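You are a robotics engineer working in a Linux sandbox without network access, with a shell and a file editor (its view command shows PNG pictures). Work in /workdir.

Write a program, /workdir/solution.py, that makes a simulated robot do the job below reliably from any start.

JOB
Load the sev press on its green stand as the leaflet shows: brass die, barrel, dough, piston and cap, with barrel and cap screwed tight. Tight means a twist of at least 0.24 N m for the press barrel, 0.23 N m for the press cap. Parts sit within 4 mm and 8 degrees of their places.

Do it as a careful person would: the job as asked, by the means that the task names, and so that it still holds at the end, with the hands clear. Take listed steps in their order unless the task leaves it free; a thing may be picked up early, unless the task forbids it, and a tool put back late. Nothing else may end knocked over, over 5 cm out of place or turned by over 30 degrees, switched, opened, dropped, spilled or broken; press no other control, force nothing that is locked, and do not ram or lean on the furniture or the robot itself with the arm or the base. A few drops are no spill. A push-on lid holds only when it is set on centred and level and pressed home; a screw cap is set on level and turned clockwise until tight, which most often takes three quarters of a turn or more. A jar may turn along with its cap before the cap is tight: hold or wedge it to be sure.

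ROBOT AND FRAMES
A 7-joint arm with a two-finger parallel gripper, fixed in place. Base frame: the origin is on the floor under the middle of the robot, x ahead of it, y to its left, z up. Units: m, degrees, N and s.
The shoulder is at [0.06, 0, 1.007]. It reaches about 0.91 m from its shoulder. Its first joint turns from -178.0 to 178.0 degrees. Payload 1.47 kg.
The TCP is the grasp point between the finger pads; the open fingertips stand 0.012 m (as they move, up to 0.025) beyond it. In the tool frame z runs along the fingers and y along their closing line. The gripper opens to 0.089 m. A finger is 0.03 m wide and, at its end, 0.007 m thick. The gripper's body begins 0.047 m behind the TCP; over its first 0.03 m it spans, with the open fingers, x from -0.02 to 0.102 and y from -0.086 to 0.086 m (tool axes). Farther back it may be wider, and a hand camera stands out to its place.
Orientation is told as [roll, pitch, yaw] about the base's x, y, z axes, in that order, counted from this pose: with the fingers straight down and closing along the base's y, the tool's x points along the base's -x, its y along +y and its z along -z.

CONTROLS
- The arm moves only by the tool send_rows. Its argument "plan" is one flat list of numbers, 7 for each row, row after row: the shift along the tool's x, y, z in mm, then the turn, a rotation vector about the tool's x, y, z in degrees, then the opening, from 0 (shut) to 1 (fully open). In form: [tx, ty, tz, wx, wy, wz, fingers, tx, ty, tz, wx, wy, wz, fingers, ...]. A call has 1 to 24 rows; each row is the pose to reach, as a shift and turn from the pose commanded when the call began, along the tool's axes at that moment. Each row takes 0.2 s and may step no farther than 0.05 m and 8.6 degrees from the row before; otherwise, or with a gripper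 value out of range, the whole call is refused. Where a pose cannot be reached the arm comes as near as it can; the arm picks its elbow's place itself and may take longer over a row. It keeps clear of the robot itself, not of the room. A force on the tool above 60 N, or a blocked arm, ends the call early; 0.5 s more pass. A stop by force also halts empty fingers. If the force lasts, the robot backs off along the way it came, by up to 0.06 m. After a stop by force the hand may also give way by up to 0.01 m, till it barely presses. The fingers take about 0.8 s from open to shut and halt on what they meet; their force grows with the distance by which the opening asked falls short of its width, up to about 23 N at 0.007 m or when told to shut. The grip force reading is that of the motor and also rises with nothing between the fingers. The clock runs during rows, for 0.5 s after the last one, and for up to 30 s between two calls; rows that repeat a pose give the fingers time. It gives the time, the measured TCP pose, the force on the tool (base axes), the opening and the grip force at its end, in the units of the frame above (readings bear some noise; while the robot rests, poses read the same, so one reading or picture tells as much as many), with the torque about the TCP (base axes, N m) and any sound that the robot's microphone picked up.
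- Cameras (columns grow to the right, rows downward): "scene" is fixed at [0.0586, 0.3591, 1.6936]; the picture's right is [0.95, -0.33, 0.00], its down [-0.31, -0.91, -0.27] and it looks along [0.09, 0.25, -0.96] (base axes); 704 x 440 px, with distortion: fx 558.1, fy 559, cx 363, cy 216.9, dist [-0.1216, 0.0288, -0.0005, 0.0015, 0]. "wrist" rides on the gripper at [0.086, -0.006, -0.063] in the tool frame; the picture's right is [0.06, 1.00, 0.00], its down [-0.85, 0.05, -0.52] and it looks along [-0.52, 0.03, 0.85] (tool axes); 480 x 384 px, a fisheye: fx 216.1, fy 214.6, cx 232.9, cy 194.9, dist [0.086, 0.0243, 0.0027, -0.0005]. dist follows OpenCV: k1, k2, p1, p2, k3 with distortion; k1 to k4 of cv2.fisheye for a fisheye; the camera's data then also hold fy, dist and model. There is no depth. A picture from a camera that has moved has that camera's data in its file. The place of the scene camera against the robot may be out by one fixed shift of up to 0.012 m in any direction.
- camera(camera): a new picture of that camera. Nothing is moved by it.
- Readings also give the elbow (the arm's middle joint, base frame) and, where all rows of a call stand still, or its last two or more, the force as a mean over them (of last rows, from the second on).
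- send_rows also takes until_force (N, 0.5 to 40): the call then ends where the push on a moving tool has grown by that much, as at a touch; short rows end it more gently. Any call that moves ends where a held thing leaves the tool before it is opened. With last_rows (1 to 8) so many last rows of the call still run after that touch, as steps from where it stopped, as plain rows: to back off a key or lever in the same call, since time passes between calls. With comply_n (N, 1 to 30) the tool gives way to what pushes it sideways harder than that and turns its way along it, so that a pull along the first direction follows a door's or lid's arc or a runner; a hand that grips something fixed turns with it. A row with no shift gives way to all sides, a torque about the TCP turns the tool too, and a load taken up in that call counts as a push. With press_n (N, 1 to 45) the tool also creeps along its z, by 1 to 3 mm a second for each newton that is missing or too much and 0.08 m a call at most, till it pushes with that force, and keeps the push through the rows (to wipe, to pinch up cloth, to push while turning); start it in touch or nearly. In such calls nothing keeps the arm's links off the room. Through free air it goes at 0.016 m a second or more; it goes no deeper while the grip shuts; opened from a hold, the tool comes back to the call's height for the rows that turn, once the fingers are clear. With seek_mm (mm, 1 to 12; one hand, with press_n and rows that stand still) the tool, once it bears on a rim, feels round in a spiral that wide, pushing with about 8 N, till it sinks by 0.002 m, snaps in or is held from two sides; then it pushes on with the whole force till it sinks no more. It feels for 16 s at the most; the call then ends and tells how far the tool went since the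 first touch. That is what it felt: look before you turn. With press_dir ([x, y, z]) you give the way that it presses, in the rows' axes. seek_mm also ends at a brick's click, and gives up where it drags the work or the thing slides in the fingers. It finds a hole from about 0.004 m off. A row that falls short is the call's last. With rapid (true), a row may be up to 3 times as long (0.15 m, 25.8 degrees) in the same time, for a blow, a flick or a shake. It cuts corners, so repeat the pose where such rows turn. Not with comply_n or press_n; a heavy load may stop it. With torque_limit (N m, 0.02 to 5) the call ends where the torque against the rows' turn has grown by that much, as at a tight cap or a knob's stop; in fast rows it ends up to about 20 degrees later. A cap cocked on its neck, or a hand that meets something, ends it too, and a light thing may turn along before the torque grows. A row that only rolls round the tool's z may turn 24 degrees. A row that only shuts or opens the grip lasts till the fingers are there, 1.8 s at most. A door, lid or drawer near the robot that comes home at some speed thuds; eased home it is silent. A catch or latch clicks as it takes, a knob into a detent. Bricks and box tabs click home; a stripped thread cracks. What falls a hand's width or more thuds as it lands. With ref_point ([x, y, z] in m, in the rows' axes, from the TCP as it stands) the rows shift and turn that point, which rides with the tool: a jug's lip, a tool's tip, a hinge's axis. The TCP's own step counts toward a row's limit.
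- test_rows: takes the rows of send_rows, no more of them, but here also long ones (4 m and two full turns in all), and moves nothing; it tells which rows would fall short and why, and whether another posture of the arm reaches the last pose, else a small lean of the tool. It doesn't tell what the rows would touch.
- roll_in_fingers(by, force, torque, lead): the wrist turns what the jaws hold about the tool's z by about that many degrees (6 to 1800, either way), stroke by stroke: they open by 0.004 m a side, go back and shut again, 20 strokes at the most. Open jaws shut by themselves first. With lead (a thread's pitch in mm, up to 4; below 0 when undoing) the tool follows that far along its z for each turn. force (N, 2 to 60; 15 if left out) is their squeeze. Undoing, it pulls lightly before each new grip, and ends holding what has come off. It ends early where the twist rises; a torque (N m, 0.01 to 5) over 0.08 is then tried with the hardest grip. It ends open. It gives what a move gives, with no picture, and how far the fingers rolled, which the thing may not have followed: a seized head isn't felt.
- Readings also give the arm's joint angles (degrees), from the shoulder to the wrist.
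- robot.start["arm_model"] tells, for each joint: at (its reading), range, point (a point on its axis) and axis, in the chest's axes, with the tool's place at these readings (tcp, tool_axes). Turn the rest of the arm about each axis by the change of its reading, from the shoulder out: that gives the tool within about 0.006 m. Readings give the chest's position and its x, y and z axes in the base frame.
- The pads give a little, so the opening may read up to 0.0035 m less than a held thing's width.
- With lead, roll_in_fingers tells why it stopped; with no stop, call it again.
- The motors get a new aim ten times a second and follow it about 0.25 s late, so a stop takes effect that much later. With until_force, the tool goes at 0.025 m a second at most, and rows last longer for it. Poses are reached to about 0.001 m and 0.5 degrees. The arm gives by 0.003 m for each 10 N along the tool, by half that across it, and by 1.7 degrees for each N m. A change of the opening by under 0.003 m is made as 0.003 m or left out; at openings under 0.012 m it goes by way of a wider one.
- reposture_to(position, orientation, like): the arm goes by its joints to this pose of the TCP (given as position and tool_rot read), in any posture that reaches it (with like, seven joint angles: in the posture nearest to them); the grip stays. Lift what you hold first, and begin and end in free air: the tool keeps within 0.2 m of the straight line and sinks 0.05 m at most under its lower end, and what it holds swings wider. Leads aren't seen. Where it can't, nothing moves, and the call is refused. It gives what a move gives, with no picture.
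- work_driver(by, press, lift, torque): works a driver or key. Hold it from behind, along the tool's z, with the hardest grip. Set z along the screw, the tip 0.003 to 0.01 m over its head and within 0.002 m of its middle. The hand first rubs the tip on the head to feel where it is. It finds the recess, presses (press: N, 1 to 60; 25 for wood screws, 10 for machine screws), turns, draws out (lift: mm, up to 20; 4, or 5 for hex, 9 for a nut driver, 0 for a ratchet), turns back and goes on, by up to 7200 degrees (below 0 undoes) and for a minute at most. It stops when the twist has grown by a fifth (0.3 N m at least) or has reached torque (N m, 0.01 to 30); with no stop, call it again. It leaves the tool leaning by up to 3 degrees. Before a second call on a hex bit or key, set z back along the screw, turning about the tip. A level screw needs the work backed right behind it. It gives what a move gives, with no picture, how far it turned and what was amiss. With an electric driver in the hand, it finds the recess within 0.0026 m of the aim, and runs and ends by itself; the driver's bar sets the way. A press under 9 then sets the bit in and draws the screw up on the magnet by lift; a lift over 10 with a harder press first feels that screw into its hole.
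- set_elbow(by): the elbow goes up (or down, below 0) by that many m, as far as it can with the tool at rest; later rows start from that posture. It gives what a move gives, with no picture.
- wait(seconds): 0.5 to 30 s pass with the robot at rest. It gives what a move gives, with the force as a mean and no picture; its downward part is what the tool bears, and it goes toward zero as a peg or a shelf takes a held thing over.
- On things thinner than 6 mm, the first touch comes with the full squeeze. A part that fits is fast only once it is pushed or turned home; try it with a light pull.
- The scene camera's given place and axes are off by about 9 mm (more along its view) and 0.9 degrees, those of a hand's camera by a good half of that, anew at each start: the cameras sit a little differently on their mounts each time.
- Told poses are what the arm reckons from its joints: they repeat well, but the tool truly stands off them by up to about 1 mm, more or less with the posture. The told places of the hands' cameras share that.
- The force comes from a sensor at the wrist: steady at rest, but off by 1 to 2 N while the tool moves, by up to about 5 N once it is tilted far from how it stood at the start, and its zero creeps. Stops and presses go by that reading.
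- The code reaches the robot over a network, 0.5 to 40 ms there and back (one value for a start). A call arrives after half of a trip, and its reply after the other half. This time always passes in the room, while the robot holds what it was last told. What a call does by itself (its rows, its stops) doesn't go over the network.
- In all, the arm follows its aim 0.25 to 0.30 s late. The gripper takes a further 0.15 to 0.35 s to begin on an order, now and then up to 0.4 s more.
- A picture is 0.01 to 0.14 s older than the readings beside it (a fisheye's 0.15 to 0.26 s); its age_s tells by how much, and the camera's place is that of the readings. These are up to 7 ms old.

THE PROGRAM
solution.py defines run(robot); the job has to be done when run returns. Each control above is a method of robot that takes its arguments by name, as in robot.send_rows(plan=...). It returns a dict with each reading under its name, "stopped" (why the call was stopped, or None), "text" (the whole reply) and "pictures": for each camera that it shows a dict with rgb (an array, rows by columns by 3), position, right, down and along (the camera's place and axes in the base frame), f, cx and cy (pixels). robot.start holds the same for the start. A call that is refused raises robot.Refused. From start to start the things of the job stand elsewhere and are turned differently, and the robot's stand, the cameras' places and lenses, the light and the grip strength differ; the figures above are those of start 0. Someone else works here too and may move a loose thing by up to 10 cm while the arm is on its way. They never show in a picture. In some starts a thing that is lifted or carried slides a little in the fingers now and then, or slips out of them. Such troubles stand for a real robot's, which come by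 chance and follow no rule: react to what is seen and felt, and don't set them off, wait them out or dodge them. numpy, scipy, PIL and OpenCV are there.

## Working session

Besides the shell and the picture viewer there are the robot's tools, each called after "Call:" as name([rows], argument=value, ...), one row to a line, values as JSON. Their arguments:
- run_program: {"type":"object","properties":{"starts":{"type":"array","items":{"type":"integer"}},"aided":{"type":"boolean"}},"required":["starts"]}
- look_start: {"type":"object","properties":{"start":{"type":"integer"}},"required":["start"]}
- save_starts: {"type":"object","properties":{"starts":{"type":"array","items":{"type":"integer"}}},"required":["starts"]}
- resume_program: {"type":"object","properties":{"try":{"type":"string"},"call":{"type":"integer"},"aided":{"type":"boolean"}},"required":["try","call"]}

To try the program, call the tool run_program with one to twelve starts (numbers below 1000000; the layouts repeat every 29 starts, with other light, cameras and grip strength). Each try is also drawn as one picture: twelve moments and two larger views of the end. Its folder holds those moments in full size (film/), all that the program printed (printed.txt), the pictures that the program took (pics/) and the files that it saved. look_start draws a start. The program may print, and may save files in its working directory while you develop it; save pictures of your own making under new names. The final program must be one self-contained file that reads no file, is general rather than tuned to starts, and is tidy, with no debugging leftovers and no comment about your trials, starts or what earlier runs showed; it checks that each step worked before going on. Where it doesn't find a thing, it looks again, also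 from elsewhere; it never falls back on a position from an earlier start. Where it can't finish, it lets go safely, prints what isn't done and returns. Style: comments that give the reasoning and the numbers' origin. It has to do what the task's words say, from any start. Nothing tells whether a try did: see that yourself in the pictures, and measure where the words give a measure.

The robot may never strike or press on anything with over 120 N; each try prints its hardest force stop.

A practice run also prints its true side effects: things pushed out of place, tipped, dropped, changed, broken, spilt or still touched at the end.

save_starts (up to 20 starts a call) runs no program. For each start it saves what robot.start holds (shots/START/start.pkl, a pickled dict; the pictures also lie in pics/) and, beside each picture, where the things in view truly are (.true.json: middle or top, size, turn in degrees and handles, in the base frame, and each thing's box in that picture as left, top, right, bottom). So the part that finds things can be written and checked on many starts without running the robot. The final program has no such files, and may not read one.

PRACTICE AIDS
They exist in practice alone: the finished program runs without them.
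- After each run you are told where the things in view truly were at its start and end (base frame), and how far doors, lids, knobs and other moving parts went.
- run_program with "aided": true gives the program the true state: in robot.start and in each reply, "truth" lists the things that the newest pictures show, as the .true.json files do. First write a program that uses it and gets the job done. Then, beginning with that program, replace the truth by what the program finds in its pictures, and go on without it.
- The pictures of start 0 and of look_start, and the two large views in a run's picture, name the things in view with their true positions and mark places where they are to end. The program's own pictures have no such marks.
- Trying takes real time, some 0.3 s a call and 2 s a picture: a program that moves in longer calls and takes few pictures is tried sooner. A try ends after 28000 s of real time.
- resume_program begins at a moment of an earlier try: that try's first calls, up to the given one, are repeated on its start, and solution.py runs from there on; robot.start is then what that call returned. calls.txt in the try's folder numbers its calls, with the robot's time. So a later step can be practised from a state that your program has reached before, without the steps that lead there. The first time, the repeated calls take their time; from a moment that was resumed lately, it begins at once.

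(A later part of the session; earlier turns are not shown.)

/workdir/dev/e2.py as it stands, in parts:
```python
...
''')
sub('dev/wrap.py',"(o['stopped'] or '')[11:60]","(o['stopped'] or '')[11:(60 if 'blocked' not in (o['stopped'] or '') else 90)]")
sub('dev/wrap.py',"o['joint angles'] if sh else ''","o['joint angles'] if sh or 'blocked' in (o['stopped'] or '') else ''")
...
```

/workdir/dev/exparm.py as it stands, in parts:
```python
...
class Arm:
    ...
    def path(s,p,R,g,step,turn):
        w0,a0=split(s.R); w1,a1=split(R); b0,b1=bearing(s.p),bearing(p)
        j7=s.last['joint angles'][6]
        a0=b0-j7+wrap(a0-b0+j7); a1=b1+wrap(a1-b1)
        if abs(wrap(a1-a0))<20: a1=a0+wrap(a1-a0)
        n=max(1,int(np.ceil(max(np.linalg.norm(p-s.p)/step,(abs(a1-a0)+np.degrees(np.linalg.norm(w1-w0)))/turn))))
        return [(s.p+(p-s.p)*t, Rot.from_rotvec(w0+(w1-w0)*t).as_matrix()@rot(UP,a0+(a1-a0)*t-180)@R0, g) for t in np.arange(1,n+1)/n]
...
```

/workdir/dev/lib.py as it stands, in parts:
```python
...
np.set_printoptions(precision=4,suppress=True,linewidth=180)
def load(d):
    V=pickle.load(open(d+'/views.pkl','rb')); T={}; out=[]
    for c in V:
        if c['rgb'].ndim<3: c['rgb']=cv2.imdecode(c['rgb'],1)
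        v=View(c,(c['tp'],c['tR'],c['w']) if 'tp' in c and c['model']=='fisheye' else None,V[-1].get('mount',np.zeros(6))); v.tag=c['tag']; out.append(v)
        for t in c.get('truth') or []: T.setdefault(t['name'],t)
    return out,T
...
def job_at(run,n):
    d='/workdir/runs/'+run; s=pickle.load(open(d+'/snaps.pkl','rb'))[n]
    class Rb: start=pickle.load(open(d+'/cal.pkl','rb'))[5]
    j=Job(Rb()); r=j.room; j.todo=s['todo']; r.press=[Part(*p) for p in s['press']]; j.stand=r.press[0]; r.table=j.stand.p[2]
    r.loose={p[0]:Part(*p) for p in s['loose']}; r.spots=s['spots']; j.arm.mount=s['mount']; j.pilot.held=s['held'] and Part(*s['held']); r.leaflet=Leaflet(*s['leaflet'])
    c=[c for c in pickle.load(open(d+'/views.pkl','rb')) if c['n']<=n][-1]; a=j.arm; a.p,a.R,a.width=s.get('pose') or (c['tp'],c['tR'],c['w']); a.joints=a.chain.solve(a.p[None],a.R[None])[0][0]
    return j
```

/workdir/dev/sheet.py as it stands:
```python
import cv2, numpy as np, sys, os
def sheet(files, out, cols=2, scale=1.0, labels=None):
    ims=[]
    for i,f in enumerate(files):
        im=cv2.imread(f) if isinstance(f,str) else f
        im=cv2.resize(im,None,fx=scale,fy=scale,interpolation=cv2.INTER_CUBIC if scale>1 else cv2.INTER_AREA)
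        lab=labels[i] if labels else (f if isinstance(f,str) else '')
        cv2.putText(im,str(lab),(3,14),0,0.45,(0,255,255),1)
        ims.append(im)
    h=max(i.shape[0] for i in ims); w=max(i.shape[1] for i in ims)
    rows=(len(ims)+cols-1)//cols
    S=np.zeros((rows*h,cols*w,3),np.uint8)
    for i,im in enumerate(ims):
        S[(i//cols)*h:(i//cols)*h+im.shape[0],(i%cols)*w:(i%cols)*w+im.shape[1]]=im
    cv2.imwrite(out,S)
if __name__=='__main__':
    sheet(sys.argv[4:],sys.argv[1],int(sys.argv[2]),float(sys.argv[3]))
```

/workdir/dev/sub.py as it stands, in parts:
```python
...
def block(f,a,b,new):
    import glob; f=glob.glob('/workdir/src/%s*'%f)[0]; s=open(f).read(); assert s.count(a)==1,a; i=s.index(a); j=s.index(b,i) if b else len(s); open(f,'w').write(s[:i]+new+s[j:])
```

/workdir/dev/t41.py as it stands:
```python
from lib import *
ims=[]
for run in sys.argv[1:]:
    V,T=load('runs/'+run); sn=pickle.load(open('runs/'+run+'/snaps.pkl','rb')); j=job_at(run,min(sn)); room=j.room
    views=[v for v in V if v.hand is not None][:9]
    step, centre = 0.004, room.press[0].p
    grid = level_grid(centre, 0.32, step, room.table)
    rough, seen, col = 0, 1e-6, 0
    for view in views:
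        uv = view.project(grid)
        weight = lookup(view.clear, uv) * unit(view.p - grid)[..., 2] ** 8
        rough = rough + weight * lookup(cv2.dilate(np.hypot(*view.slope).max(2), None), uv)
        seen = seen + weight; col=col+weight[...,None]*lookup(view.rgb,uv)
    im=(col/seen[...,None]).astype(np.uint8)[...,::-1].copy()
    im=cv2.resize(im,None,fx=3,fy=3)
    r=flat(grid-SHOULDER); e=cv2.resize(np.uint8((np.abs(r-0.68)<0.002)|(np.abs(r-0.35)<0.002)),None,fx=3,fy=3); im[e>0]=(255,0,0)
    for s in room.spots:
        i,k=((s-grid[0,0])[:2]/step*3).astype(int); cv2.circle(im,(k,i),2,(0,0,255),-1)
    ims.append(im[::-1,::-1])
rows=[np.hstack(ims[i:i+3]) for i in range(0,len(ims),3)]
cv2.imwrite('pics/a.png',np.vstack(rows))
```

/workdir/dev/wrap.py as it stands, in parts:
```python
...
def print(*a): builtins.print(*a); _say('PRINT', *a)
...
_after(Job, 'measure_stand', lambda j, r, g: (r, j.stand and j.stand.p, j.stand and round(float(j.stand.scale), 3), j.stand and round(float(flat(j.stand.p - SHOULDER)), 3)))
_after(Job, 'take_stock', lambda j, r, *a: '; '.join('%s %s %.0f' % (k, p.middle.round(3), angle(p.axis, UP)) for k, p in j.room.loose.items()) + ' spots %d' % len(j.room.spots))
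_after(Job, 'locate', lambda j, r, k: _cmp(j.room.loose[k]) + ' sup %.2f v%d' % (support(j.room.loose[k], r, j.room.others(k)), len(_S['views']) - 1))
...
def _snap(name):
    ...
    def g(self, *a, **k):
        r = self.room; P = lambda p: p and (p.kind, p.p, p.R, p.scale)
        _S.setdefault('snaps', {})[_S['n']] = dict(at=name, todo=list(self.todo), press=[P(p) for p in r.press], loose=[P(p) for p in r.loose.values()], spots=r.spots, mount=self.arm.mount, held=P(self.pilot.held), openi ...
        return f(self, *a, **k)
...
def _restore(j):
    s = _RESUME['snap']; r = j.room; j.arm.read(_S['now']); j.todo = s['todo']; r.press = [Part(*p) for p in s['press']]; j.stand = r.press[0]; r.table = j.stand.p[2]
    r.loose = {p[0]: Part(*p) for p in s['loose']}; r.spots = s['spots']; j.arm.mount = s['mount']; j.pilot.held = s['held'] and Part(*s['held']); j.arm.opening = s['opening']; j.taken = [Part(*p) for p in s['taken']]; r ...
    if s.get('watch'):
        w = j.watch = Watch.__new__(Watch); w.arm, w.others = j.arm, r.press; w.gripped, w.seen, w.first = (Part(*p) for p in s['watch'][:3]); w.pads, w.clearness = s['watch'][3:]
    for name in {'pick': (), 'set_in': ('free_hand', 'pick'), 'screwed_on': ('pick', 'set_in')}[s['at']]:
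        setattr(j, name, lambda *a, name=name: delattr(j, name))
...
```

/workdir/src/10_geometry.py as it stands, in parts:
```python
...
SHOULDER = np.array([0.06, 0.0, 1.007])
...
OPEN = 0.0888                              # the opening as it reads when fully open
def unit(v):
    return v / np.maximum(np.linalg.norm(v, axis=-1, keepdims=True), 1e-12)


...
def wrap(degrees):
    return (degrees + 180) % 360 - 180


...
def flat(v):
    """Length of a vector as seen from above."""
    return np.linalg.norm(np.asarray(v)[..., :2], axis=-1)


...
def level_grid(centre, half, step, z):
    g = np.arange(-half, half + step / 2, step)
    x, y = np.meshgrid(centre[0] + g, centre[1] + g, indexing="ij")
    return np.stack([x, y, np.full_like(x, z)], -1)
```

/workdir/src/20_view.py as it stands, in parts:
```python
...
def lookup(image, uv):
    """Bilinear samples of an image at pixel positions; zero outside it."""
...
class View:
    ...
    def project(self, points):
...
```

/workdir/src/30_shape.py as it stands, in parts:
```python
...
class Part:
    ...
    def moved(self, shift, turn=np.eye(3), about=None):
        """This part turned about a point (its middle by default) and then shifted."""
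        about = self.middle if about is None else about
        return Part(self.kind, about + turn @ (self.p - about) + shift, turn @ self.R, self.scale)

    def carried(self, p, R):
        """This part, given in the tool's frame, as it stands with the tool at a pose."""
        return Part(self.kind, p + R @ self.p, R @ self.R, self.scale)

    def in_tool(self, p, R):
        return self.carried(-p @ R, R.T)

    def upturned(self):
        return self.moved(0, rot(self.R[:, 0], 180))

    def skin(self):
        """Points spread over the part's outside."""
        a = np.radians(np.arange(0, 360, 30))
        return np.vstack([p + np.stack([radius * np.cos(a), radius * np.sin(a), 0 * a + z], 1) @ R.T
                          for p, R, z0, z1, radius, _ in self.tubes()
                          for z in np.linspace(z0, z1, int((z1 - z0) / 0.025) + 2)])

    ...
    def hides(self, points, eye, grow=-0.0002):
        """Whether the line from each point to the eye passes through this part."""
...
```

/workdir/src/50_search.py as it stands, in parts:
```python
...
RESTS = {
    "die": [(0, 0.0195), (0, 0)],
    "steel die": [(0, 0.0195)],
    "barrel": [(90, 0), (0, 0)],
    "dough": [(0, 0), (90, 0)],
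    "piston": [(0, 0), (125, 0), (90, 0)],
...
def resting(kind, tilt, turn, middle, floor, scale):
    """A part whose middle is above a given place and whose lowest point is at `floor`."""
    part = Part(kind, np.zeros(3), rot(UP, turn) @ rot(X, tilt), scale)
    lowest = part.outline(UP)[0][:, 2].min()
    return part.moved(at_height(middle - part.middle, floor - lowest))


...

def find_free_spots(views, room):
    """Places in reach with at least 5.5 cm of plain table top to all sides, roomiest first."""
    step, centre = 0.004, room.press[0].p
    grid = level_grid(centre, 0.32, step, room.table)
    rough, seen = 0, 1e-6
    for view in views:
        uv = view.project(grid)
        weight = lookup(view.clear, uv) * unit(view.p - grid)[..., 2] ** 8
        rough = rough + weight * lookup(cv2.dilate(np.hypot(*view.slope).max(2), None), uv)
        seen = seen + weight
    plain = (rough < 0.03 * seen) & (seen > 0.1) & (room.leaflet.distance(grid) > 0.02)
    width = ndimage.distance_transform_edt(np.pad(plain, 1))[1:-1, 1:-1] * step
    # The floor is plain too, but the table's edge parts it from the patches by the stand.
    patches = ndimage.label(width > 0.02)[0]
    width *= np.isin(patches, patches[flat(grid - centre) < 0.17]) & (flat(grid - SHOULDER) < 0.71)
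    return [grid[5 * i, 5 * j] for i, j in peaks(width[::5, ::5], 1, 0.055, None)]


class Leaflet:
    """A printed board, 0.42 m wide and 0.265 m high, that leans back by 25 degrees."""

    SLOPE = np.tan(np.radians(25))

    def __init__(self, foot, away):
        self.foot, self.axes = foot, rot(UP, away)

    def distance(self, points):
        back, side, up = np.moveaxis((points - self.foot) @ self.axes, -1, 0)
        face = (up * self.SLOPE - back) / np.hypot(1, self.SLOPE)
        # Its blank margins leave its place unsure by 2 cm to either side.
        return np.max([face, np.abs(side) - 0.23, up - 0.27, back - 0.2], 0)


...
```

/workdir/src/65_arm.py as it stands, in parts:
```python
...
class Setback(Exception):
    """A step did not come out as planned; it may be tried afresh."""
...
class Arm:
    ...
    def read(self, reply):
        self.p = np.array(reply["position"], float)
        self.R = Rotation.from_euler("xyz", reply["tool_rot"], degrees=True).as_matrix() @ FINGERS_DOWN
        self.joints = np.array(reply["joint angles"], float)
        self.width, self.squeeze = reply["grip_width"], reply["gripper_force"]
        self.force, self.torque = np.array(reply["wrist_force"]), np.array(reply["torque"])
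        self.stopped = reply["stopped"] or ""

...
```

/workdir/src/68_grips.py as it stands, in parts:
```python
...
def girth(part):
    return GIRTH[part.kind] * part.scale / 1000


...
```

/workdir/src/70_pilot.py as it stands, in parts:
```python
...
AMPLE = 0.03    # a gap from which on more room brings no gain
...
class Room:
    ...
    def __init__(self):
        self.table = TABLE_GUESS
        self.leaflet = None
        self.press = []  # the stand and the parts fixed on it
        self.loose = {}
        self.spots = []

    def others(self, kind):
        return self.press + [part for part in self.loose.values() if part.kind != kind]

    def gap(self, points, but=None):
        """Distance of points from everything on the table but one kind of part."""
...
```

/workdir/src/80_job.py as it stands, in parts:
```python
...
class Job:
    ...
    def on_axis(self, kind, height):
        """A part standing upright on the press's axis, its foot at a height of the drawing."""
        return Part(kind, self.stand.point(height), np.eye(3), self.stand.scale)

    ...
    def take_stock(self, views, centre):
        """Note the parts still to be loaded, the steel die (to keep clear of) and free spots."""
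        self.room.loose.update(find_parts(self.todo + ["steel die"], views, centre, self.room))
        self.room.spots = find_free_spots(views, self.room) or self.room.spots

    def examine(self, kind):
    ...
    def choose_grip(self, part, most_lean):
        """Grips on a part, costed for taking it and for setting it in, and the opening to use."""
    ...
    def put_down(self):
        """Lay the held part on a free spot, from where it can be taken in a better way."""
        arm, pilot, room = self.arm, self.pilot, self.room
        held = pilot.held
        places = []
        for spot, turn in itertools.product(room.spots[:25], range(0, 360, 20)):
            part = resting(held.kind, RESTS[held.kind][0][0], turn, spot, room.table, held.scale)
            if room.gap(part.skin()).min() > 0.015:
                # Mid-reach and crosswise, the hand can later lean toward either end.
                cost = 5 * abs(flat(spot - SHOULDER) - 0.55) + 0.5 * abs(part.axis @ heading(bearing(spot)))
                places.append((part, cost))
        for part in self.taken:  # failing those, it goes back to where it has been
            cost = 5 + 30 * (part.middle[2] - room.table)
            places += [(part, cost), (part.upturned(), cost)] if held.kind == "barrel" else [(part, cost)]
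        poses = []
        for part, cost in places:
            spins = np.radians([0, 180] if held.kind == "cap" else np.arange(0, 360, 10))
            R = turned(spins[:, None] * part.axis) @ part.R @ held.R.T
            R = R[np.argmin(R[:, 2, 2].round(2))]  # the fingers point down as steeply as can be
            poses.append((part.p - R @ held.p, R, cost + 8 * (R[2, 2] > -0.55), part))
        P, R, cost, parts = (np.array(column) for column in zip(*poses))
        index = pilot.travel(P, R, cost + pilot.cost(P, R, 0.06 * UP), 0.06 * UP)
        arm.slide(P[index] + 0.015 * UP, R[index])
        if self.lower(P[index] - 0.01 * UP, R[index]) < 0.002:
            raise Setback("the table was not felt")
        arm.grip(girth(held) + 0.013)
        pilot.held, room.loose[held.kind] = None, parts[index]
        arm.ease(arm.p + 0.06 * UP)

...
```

View /workdir/pics/a.png

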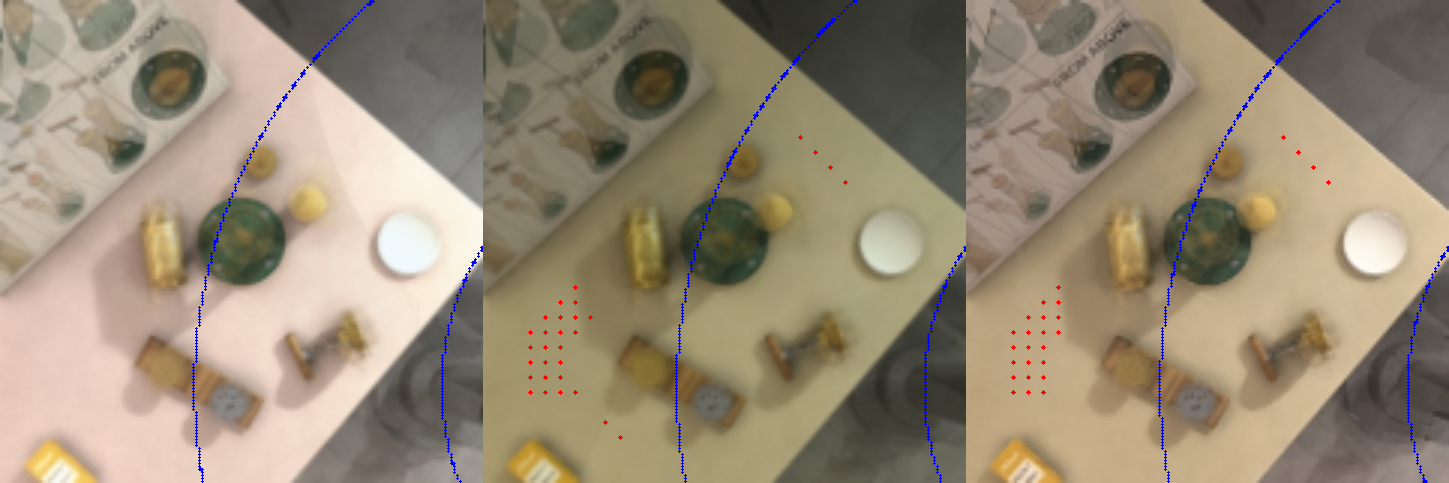

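```bash
cd /workdir && grep take_stock runs/040_start67/log.txt runs/029_start38/log.txt runs/022_start9/log.txt; grep -h take_stock runs/0[34]*/log.txt | sed 's/.*spots//' | sort -n | tr '\n' ' '
```

```text
runs/040_start67/log.txt: 39   51 take_stock steel die [0.046 0.632 0.759] 2; barrel [0.241 0.716 0.761] 89; die [0.088 0.711 0.759] 2; dough [0.304 0.528 0.767] 1; piston [0.36  0.592 0.751] 2; cap [0.119 0.507 0.754] 107 spots 0 (14s)
runs/029_start38/log.txt: 40   51 take_stock steel die [0.046 0.632 0.757] 4; die [0.088 0.711 0.758] 1; barrel [0.242 0.715 0.76 ] 90; dough [0.294 0.547 0.767] 1; piston [0.36  0.591 0.751] 1; cap [0.118 0.511 0.752] 108 spots 30 (13s)
runs/022_start9/log.txt: 38   48 take_stock steel die [0.046 0.632 0.758] 1; dough [0.294 0.547 0.767] 1; barrel [0.241 0.715 0.76 ] 90; die [0.088 0.711 0.758] 1; piston [0.359 0.592 0.751] 2; cap [0.117 0.51  0.753] 107 spots 26 (14s)
 0 (12s)  0 (13s)  0 (14s)  0 (15s)  0 (15s)  0 (9s)  1 (15s)  1 (7s)  1 (9s)  2 (13s)  2 (14s)  2 (7s)  2 (9s)  4 (16s)  5 (14s)  5 (15s)  5 (9s)  5 (9s)  5 (9s)  6 (14s)  6 (15s)  6 (16s)  6 (9s)  7 (10s)  7 (14s)  7 (7s)  8 (10s)  8 (14s)  8 (7s)  9 (9s)  10 (10s)  10 (14s)  10 (15s)  10 (5s)  11 (9s)  12 (13s)  12 (15s)  12 (15s)  12 (15s)  14 (14s)  15 (14s)  15 (17s)  15 (8s)  19 (16s)  19 (8s)  20 (15s)  24 (14s)  24 (15s)  25 (17s)  27 (10s)  29 (13s)  32 (14s)  33 (9s)  37 (8s)  38 (10s)  39 (8s)  40 (14s)  40 (17s)  42 (9s)  42 (9s)  44 (15s)  46 (15s)  46 (17s)  48 (7s)  48 (8s)  54 (7s)  56 (7s)  64 (7s)  66 (12s)  68 (14s)  71 (15s) 
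```

```bash
cd /workdir && cp -r src bak/src5 && cat dev/sub.py && python - <<'E'
import sys; sys.path.insert(0,'dev'); from sub import *
s=open('src/50_search.py').read()
a=s.index('def find_free_spots'); b=s.index('class Leaflet')
new='''def find_free_spots(views, room):
    """Places in reach that have 5 cm of table top to all sides, bare but for the known parts."""
    step, centre = 0.004, room.press[0].p
    grid = level_grid(centre, 0.32, step, room.table)
    excess, seen = 0, 0
    for view in views:
        uv = view.project(grid)
        weight = lookup(view.clear, uv) * unit(view.p - grid)[..., 2] ** 8
        known = np.any([part.hides(grid, view.p, 0.006) for part in room.others(None)], 0)
        slope = lookup(cv2.dilate(np.hypot(*view.slope).max(2), None), uv)
        excess = excess + weight * ~known * (slope - 0.03)  # grain and soft shadows stay under that
        seen = seen + weight
    plain = (excess <= 0) & (seen > 0.1) & (room.leaflet.distance(grid) > 0.02)
    width = ndimage.distance_transform_edt(np.pad(plain, 1))[1:-1, 1:-1] * step
    # The floor is plain too, but the table's edge parts it from the patches by the stand.
    patches = ndimage.label(width > 0.02)[0]
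    width *= np.isin(patches, patches[flat(grid - centre) < 0.17]) & (flat(grid - SHOULDER) < 0.71)
    globals()['DBG'] = plain, width
    return list(grid[::5, ::5][width[::5, ::5] > 0.05])


'''
open('src/50_search.py','w').write(s[:a]+new+s[b:])
t=open('dev/t41.py').read()
t=t.replace("    im=cv2.resize(im,None,fx=3,fy=3)\n","    room.spots=find_free_spots(views,room); im[~DBG[0]]//=2\n    im=cv2.resize(im,None,fx=3,fy=3)\n")
open('dev/t47.py','w').write(t)
E
grep take_stock runs/0[34]*/log.txt | grep -E 'spots [01] ' | cut -d/ -f2
```

```text
def sub(f,a,b):
    import glob
    f=glob.glob('/workdir/src/%s*'%f)[0] if '/' not in f else f
    s=open(f).read(); assert s.count(a)==1,(f,a,s.count(a)); open(f,'w').write(s.replace(a,b))
def block(f,a,b,new):
    import glob; f=glob.glob('/workdir/src/%s*'%f)[0]; s=open(f).read(); assert s.count(a)==1,a; i=s.index(a); j=s.index(b,i) if b else len(s); open(f,'w').write(s[:i]+new+s[j:])
030_start12
030_start12
030_start40
030_start40
030_start40
030_start41
040_start67
040_start68
040_start70
```

```bash
cd /workdir && python dev/t47.py 040_start67 029_start38 030_start12 030_start40 030_start41 040_start68 040_start70 040_start63 040_start64
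```

```text
Traceback (most recent call last):
  File "/workdir/dev/t47.py", line 15, in <module>
    room.spots=find_free_spots(views,room); im[~DBG[0]]//=2
                                                ^^^
NameError: name 'DBG' is not defined
```

View /workdir/pics/a.png

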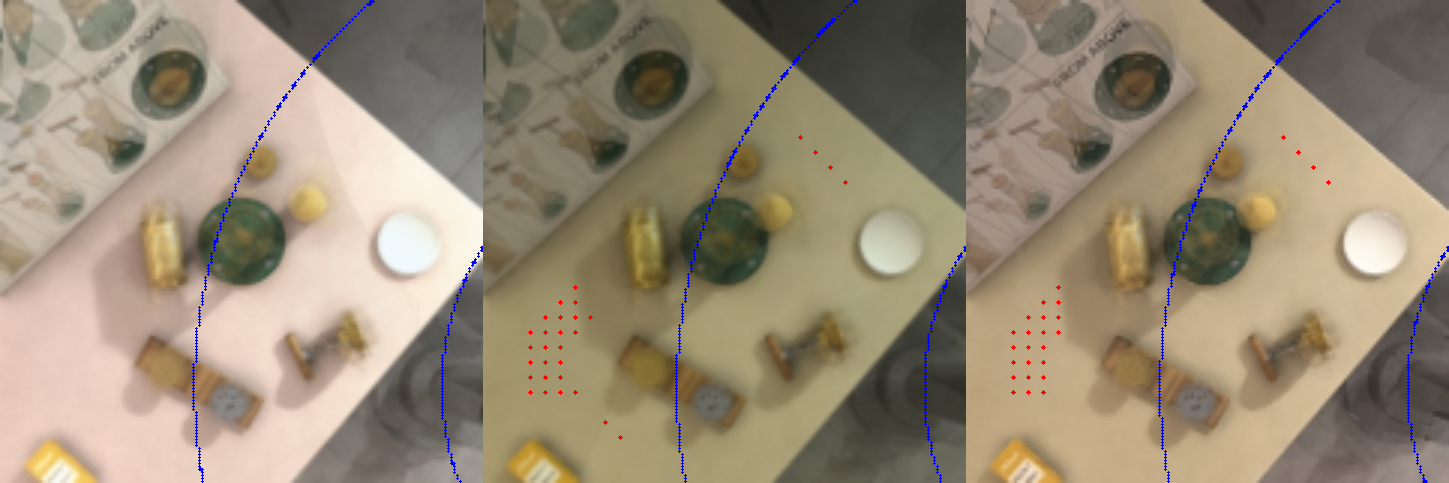

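```bash
cd /workdir && sed -i 's/im\[~DBG\[0\]\]/import lib; im[~lib.DBG[0]]/' dev/t47.py && python dev/t47.py 040_start67 029_start38 030_start12 030_start40 030_start41 040_start68 040_start70 040_start63 040_start64
```

```text
(no output)
```

View /workdir/pics/a.png

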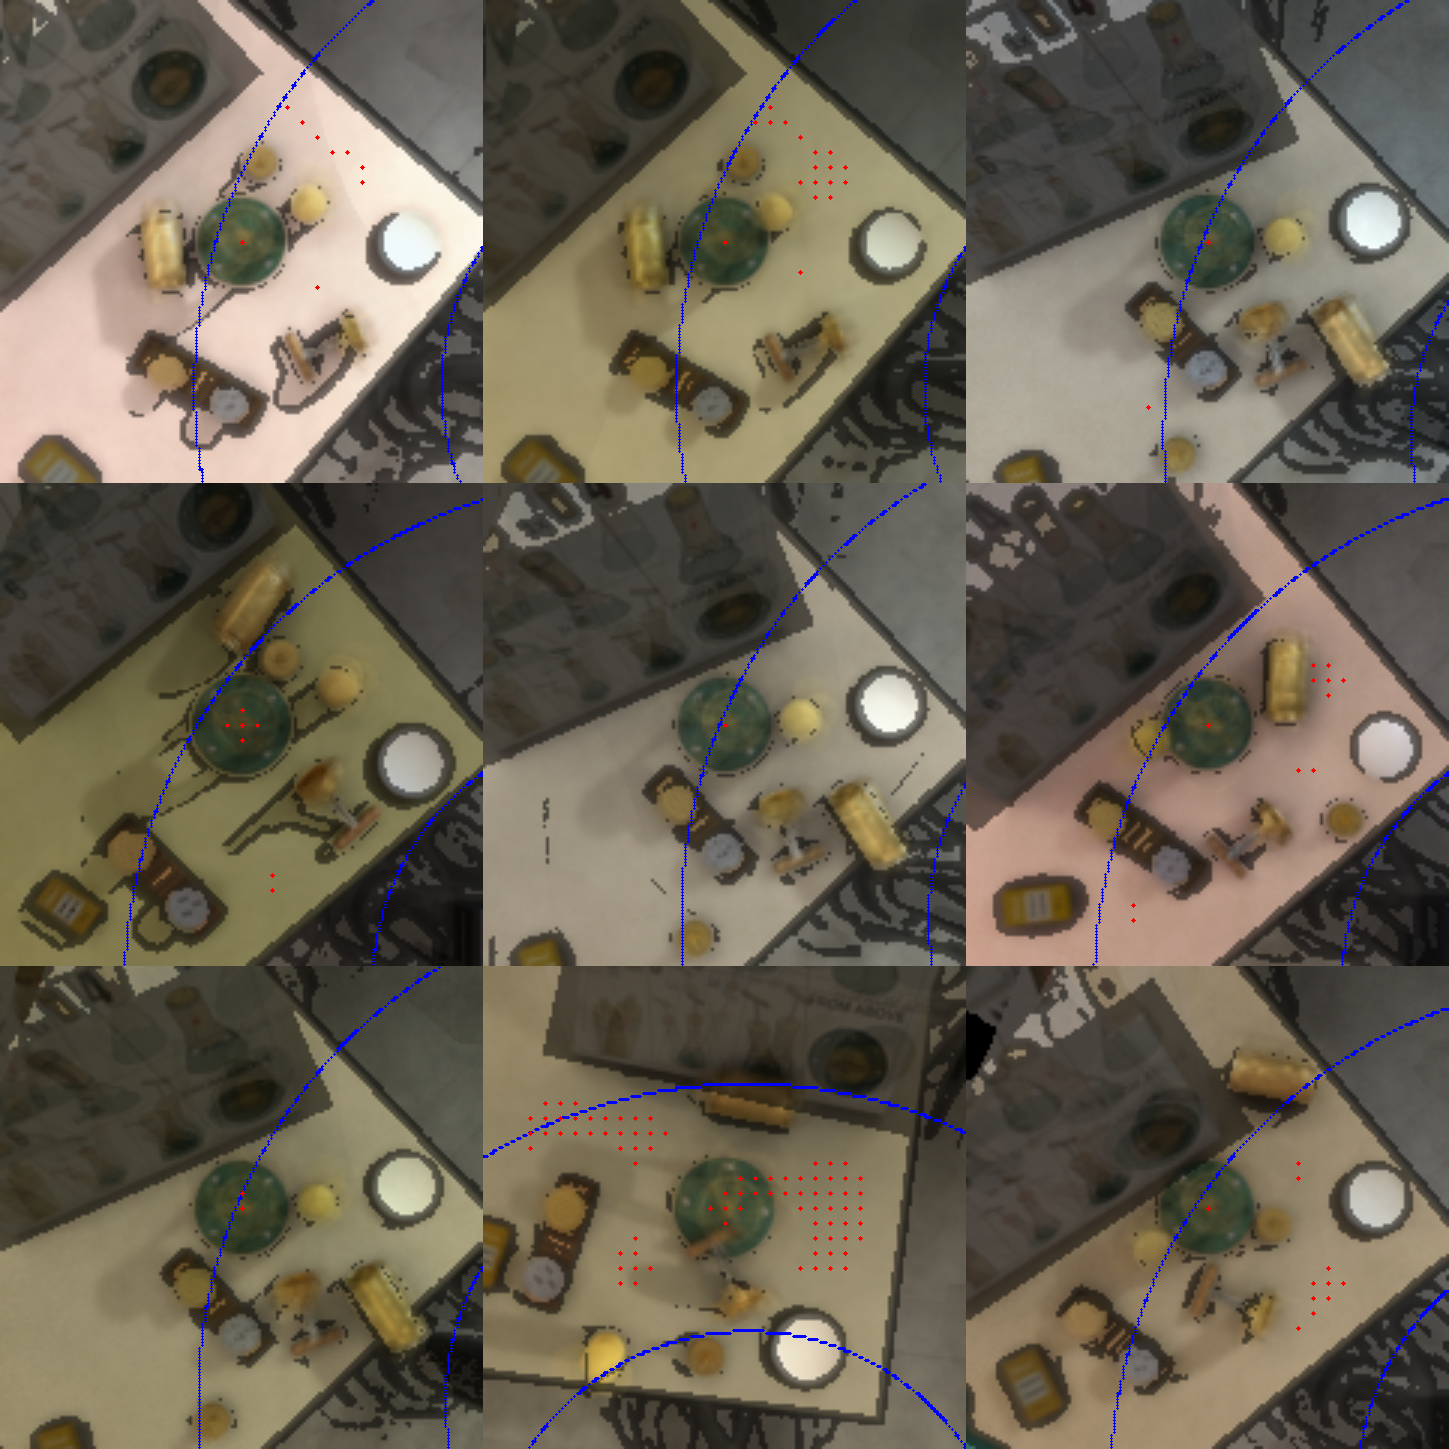

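```bash
cd /workdir && python - <<'E'
import sys; sys.path.insert(0,'dev'); from sub import *
block('50','def find_free_spots','class Leaflet','''class Tabletop:
    """A map round the stand of how far each place is from anything but plain table top."""

    STEP = 0.004

    def __init__(self, views, stand):
        self.grid = grid = level_grid(stand.p, 0.32, self.STEP, stand.p[2])
        rough, seen = 0, 1e-6
        for view in views:
            uv = view.project(grid)
            weight = lookup(view.clear, uv) * unit(view.p - grid)[..., 2] ** 8
            rough = rough + weight * lookup(cv2.dilate(np.hypot(*view.slope).max(2), None), uv)
            seen = seen + weight
        plain = (rough < 0.03 * seen) & (seen > 0.1)  # grain and soft shadows stay under that slope
        width = ndimage.distance_transform_edt(np.pad(plain, 1))[1:-1, 1:-1] * self.STEP
        # The floor is plain too, but the table's edge parts it from the patches by the stand.
        patches = ndimage.label(width > 0.02)[0]
        self.width = np.float32(width * np.isin(patches, patches[flat(grid - stand.p) < 0.17]))

    def places(self, held, room):
        """The best ways to lay a part down with room for it and for the fingers, and their costs."""
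        within = (self.width > 0.03) & (flat(self.grid - SHOULDER) < 0.71)
        spots = self.grid[::4, ::4][within[::4, ::4]]
        found = []
        for turn in range(0, 360, 20):
            part = resting(held.kind, RESTS[held.kind][0][0], turn, np.zeros(3), 0, held.scale)
            skins = spots[:, None] + part.skin()
            margin = lookup(self.width, (skins - self.grid[0, 0])[..., 1::-1] / self.STEP)
            margin = np.minimum(margin + 0.006, room.gap(skins)).min(1)  # edges smear by 6 mm in the map
            # Mid-reach and crosswise, the hand can later lean toward either end.
            cost = (5 * np.abs(flat(spots - SHOULDER) - 0.55) + 60 * (AMPLE - margin)
                    + 0.5 * np.abs(unit(spots - SHOULDER) @ part.axis))
            found += [(part.moved(spots[i]), cost[i]) for i in np.flatnonzero(margin > 0.013)]
        return sorted(found, key=lambda pair: pair[1])[:300]


''')
sub('70','        self.spots = []\n','')
sub('70','        self.leaflet = None\n','        self.leaflet = self.top = None\n')
block('80','        places = []\n        for spot, turn','        for part in self.taken:','        places = room.top.places(held, room)\n')
sub('80','''        """Note the parts still to be loaded, the steel die (to keep clear of) and free spots."""''','''        """Note the parts still to be loaded, the steel die (to keep clear of) and the bare table."""''')
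sub('80','''        self.room.spots = find_free_spots(views, self.room) or self.room.spots
''','''        if flat(centre - self.stand.p) < 0.05:
            self.room.top = Tabletop(views, self.stand)
''')
sub('dev/wrap.py',"' spots %d' % len(j.room.spots)","' bare %d' % (j.room.top.width > 0.03).sum()")
sub('dev/wrap.py',"spots=r.spots","top=vars(r.top)")
sub('dev/wrap.py',"r.spots = s['spots']","r.top = Tabletop.__new__(Tabletop); vars(r.top).update(s['top'])")
sub('dev/lib.py',"r.spots=s['spots']; ","")
E
cat > dev/t48.py <<'E'
from lib import *
from multiprocessing import Pool
def one(run):
    V,T=load('runs/'+run); sn=pickle.load(open('runs/'+run+'/snaps.pkl','rb')); j=job_at(run,min(sn)); room=j.room
    views=[v for v in V if v.hand is not None][:9]
    room.top=top=Tabletop(views,j.stand); grid=top.grid; seen,col=1e-6,0
    for view in views:
        uv = view.project(grid); weight = lookup(view.clear, uv) * unit(view.p - grid)[..., 2] ** 8
        seen = seen + weight; col=col+weight[...,None]*lookup(view.rgb,uv)
    im=cv2.resize((col/seen[...,None]).astype(np.uint8)[...,::-1].copy(),None,fx=2,fy=2)
    msg=run
    room.loose.pop('die',None)
    for kind,colr in (('barrel',(0,0,255)),('cap',(255,0,0))):
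        if kind not in room.loose: continue
        if kind=='cap':
            room.press.append(j.on_axis('barrel',73.7)); [room.loose.pop(k,None) for k in('dough','piston')]
        part=room.loose[kind]; P,R,cost,op=j.choose_grip(part,52)
        if not np.isfinite(cost.min()): P,R,cost,op=j.choose_grip(part,92)
        i=cost.argmin(); j.pilot.held=part.in_tool(P[i],R[i]); del room.loose[kind]; j.taken=[]; j.arm.width=girth(part)
        out={}
        def tr(P,R,cost,back=0):
            i=cost.argmin(); out.update(n=np.isfinite(cost).sum(),c=cost.min(),part=j.pilot.held.carried(P[i],R[i])); raise Setback('x')
        j.pilot.travel=tr; t0=time.time()
        try: j.put_down()
        except Setback: pass
        except ValueError: msg+=' %s NONE'%kind; continue
        j.pilot.held=None; q=out['part']; room.loose[kind]=q; j.arm.width=OPEN
        cs=[j.choose_grip(x,52)[2].min() for x in ((q,q.upturned()) if kind=='barrel' else (q,))]; del room.loose[kind]
        msg+=' | %s first %.1f n %d c %.1f then %s'%(kind,cost.min(),out['n'],out['c'],np.round(cs,1))
        for s in q.skin():
            a,k=((s-grid[0,0])[:2]/0.002).astype(int); cv2.circle(im,(k,a),1,colr,-1)
    return msg,im[::-1,::-1]
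runs=sys.argv[1:]
with Pool(6) as p: res=p.map(one,runs)
for m,_ in res: print(m)
ims=[i for _,i in res]; ims+=[0*ims[0]]*(-len(ims)%5)
cv2.imwrite('pics/a.png',np.vstack([np.hstack(ims[i:i+5]) for i in range(0,len(ims),5)]))
E
nproc; time python dev/t48.py $(cd runs; ls -d 040_* 030_start4[0-4] 029_start38 039_*)
```

```text
Shell command timed out.
Tool interaction exceeded 880.0 seconds.
```

View /workdir/pics/a.png

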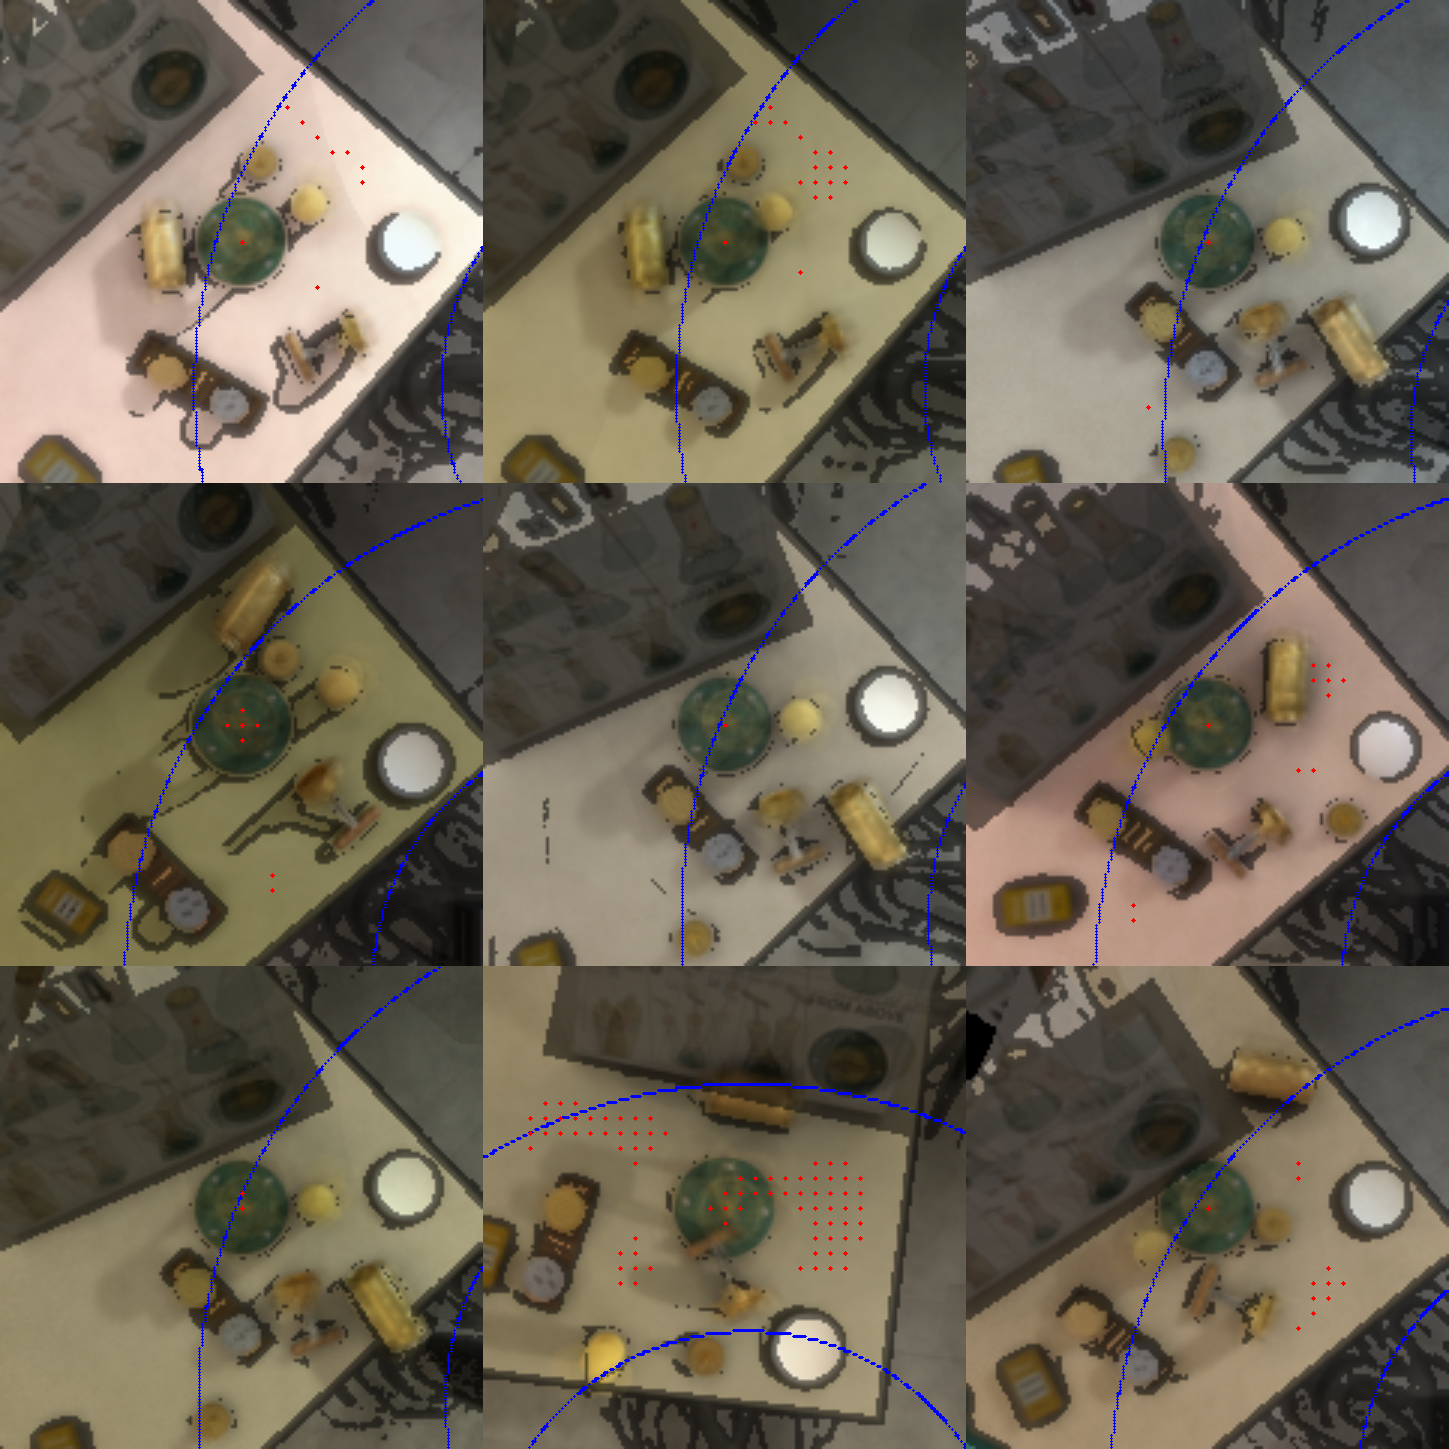

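```bash

```

```text
(no output)
```

```bash
cd /workdir && ps aux | grep t48 | grep -v grep | head -3; nproc; free -m; cat /sys/fs/cgroup/memory.max 2>/dev/null; grep -c Tabletop src/*.py dev/wrap.py | grep -v ':0'; ls dev/t48.py
```

```text
2
               total        used        free      shared  buff/cache   available
Mem:            3984         370        3513          13         328        3613
Swap:              0           0           0
src/50_search.py:1
src/80_job.py:1
dev/wrap.py:1
dev/t48.py
```

```bash
cd /workdir && python - <<'E'
import sys; sys.path.insert(0,'dev'); from sub import *
sub('dev/t48.py',"with Pool(6) as p: res=p.map(one,runs)","res=list(map(one,runs))")
sub('dev/t48.py',"load('runs/'+run)","load('runs/'+run,11)")
sub('dev/lib.py',"def load(d):","def load(d,most=None):")
sub('dev/lib.py',"    for c in V:\n","    for c in V[:most]:\n")
E
time timeout 500 python dev/t48.py $(cd runs; ls -d 040_* 030_start4[0-4] 029_start38 039_*)
```

```text
029_start38 | barrel first 5.1 n 235 c 0.7 then [0.5 0.4] | cap first 0.8 n 190 c 0.6 then [0.5]
030_start40 | barrel first 0.7 n 10 c 1.4 then [0.2 0.2] | cap first 0.5 n 8 c 1.5 then [0.4]
030_start41 | barrel first 0.4 n 26 c 1.3 then [0.4 0.4] | cap first 0.5 n 17 c 1.1 then [0.5]
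030_start42 | barrel first 3.1 n 277 c 0.2 then [0.3 0.3] | cap first 0.5 n 283 c 0.3 then [0.5]
030_start44 | barrel first 0.2 n 297 c 0.3 then [0.2 0.2] | cap first 0.8 n 295 c 0.4 then [0.5]
039_start47 | barrel first 0.2 n 299 c 0.3 then [0.2 0.2] | cap first 1.7 n 291 c 0.3 then [0.4]
039_start52 | barrel first 0.3 n 266 c 0.3 then [0.2 0.3] | cap first 0.4 n 267 c 0.4 then [0.4]
039_start53 | barrel first 0.3 n 273 c 1.1 then [0.2 0.2] | cap first 0.5 n 176 c 1.1 then [0.5]
039_start58 | barrel first 0.2 n 182 c 1.3 then [0.5 0.5] | cap first 1.0 n 92 c 1.2 then [0.7]
039_start61 | barrel first 0.2 n 298 c 0.2 then [0.2 0.2] | cap first 0.5 n 300 c 0.3 then [0.4]
039_start62 | barrel first 0.2 n 300 c 0.3 then [0.2 0.2] | cap first 0.4 n 300 c 0.3 then [0.4]
040_start63 | barrel first 3.2 n 274 c 0.4 then [0.2 0.3] | cap first 2.9 n 149 c 1.4 then [0.4]
040_start64 | barrel first 3.3 n 168 c 0.7 then [0.2 0.2] | cap first 1.4 n 110 c 0.6 then [0.4]
040_start65 | barrel first 0.2 n 287 c 0.7 then [0.2 0.2] | cap first 0.7 n 273 c 0.8 then [0.4]
040_start66 | barrel first 0.4 n 288 c 0.3 then [0.3 0.3] | cap first 0.8 n 289 c 0.3 then [0.5]
040_start67 | barrel first 5.1 n 141 c 0.8 then [1.3 0.5] | cap first 0.8 n 92 c 0.8 then [0.5]
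040_start68 | barrel first 0.3 n 70 c 1.3 then [0.3 0.3] | cap first 0.5 n 36 c 1.4 then [0.5]
040_start69 | barrel first 0.7 n 281 c 0.5 then [0.2 0.3] | cap first 0.6 n 282 c 0.5 then [0.4]
040_start70 | barrel first 0.4 n 38 c 1.4 then [0.5 0.5] | cap first 0.5 n 20 c 1.2 then [0.4]
040_start71 | barrel first 3.4 n 271 c 0.2 then [0.3 0.3] | cap first 0.5 n 277 c 0.3 then [0.5]
040_start72 | barrel first 0.3 n 296 c 0.5 then [0.2 0.2] | cap first 0.5 n 294 c 0.5 then [0.5]
040_start73 | barrel first 0.3 n 299 c 0.3 then [0.2 0.2] | cap first 0.9 n 298 c 0.3 then [0.4]
040_start76 | barrel first 0.2 n 298 c 0.3 then [0.2 0.2] | cap first 1.7 n 289 c 0.3 then [0.4]
real	1m41.403s
user	1m42.020s
sys	0m1.414s
```

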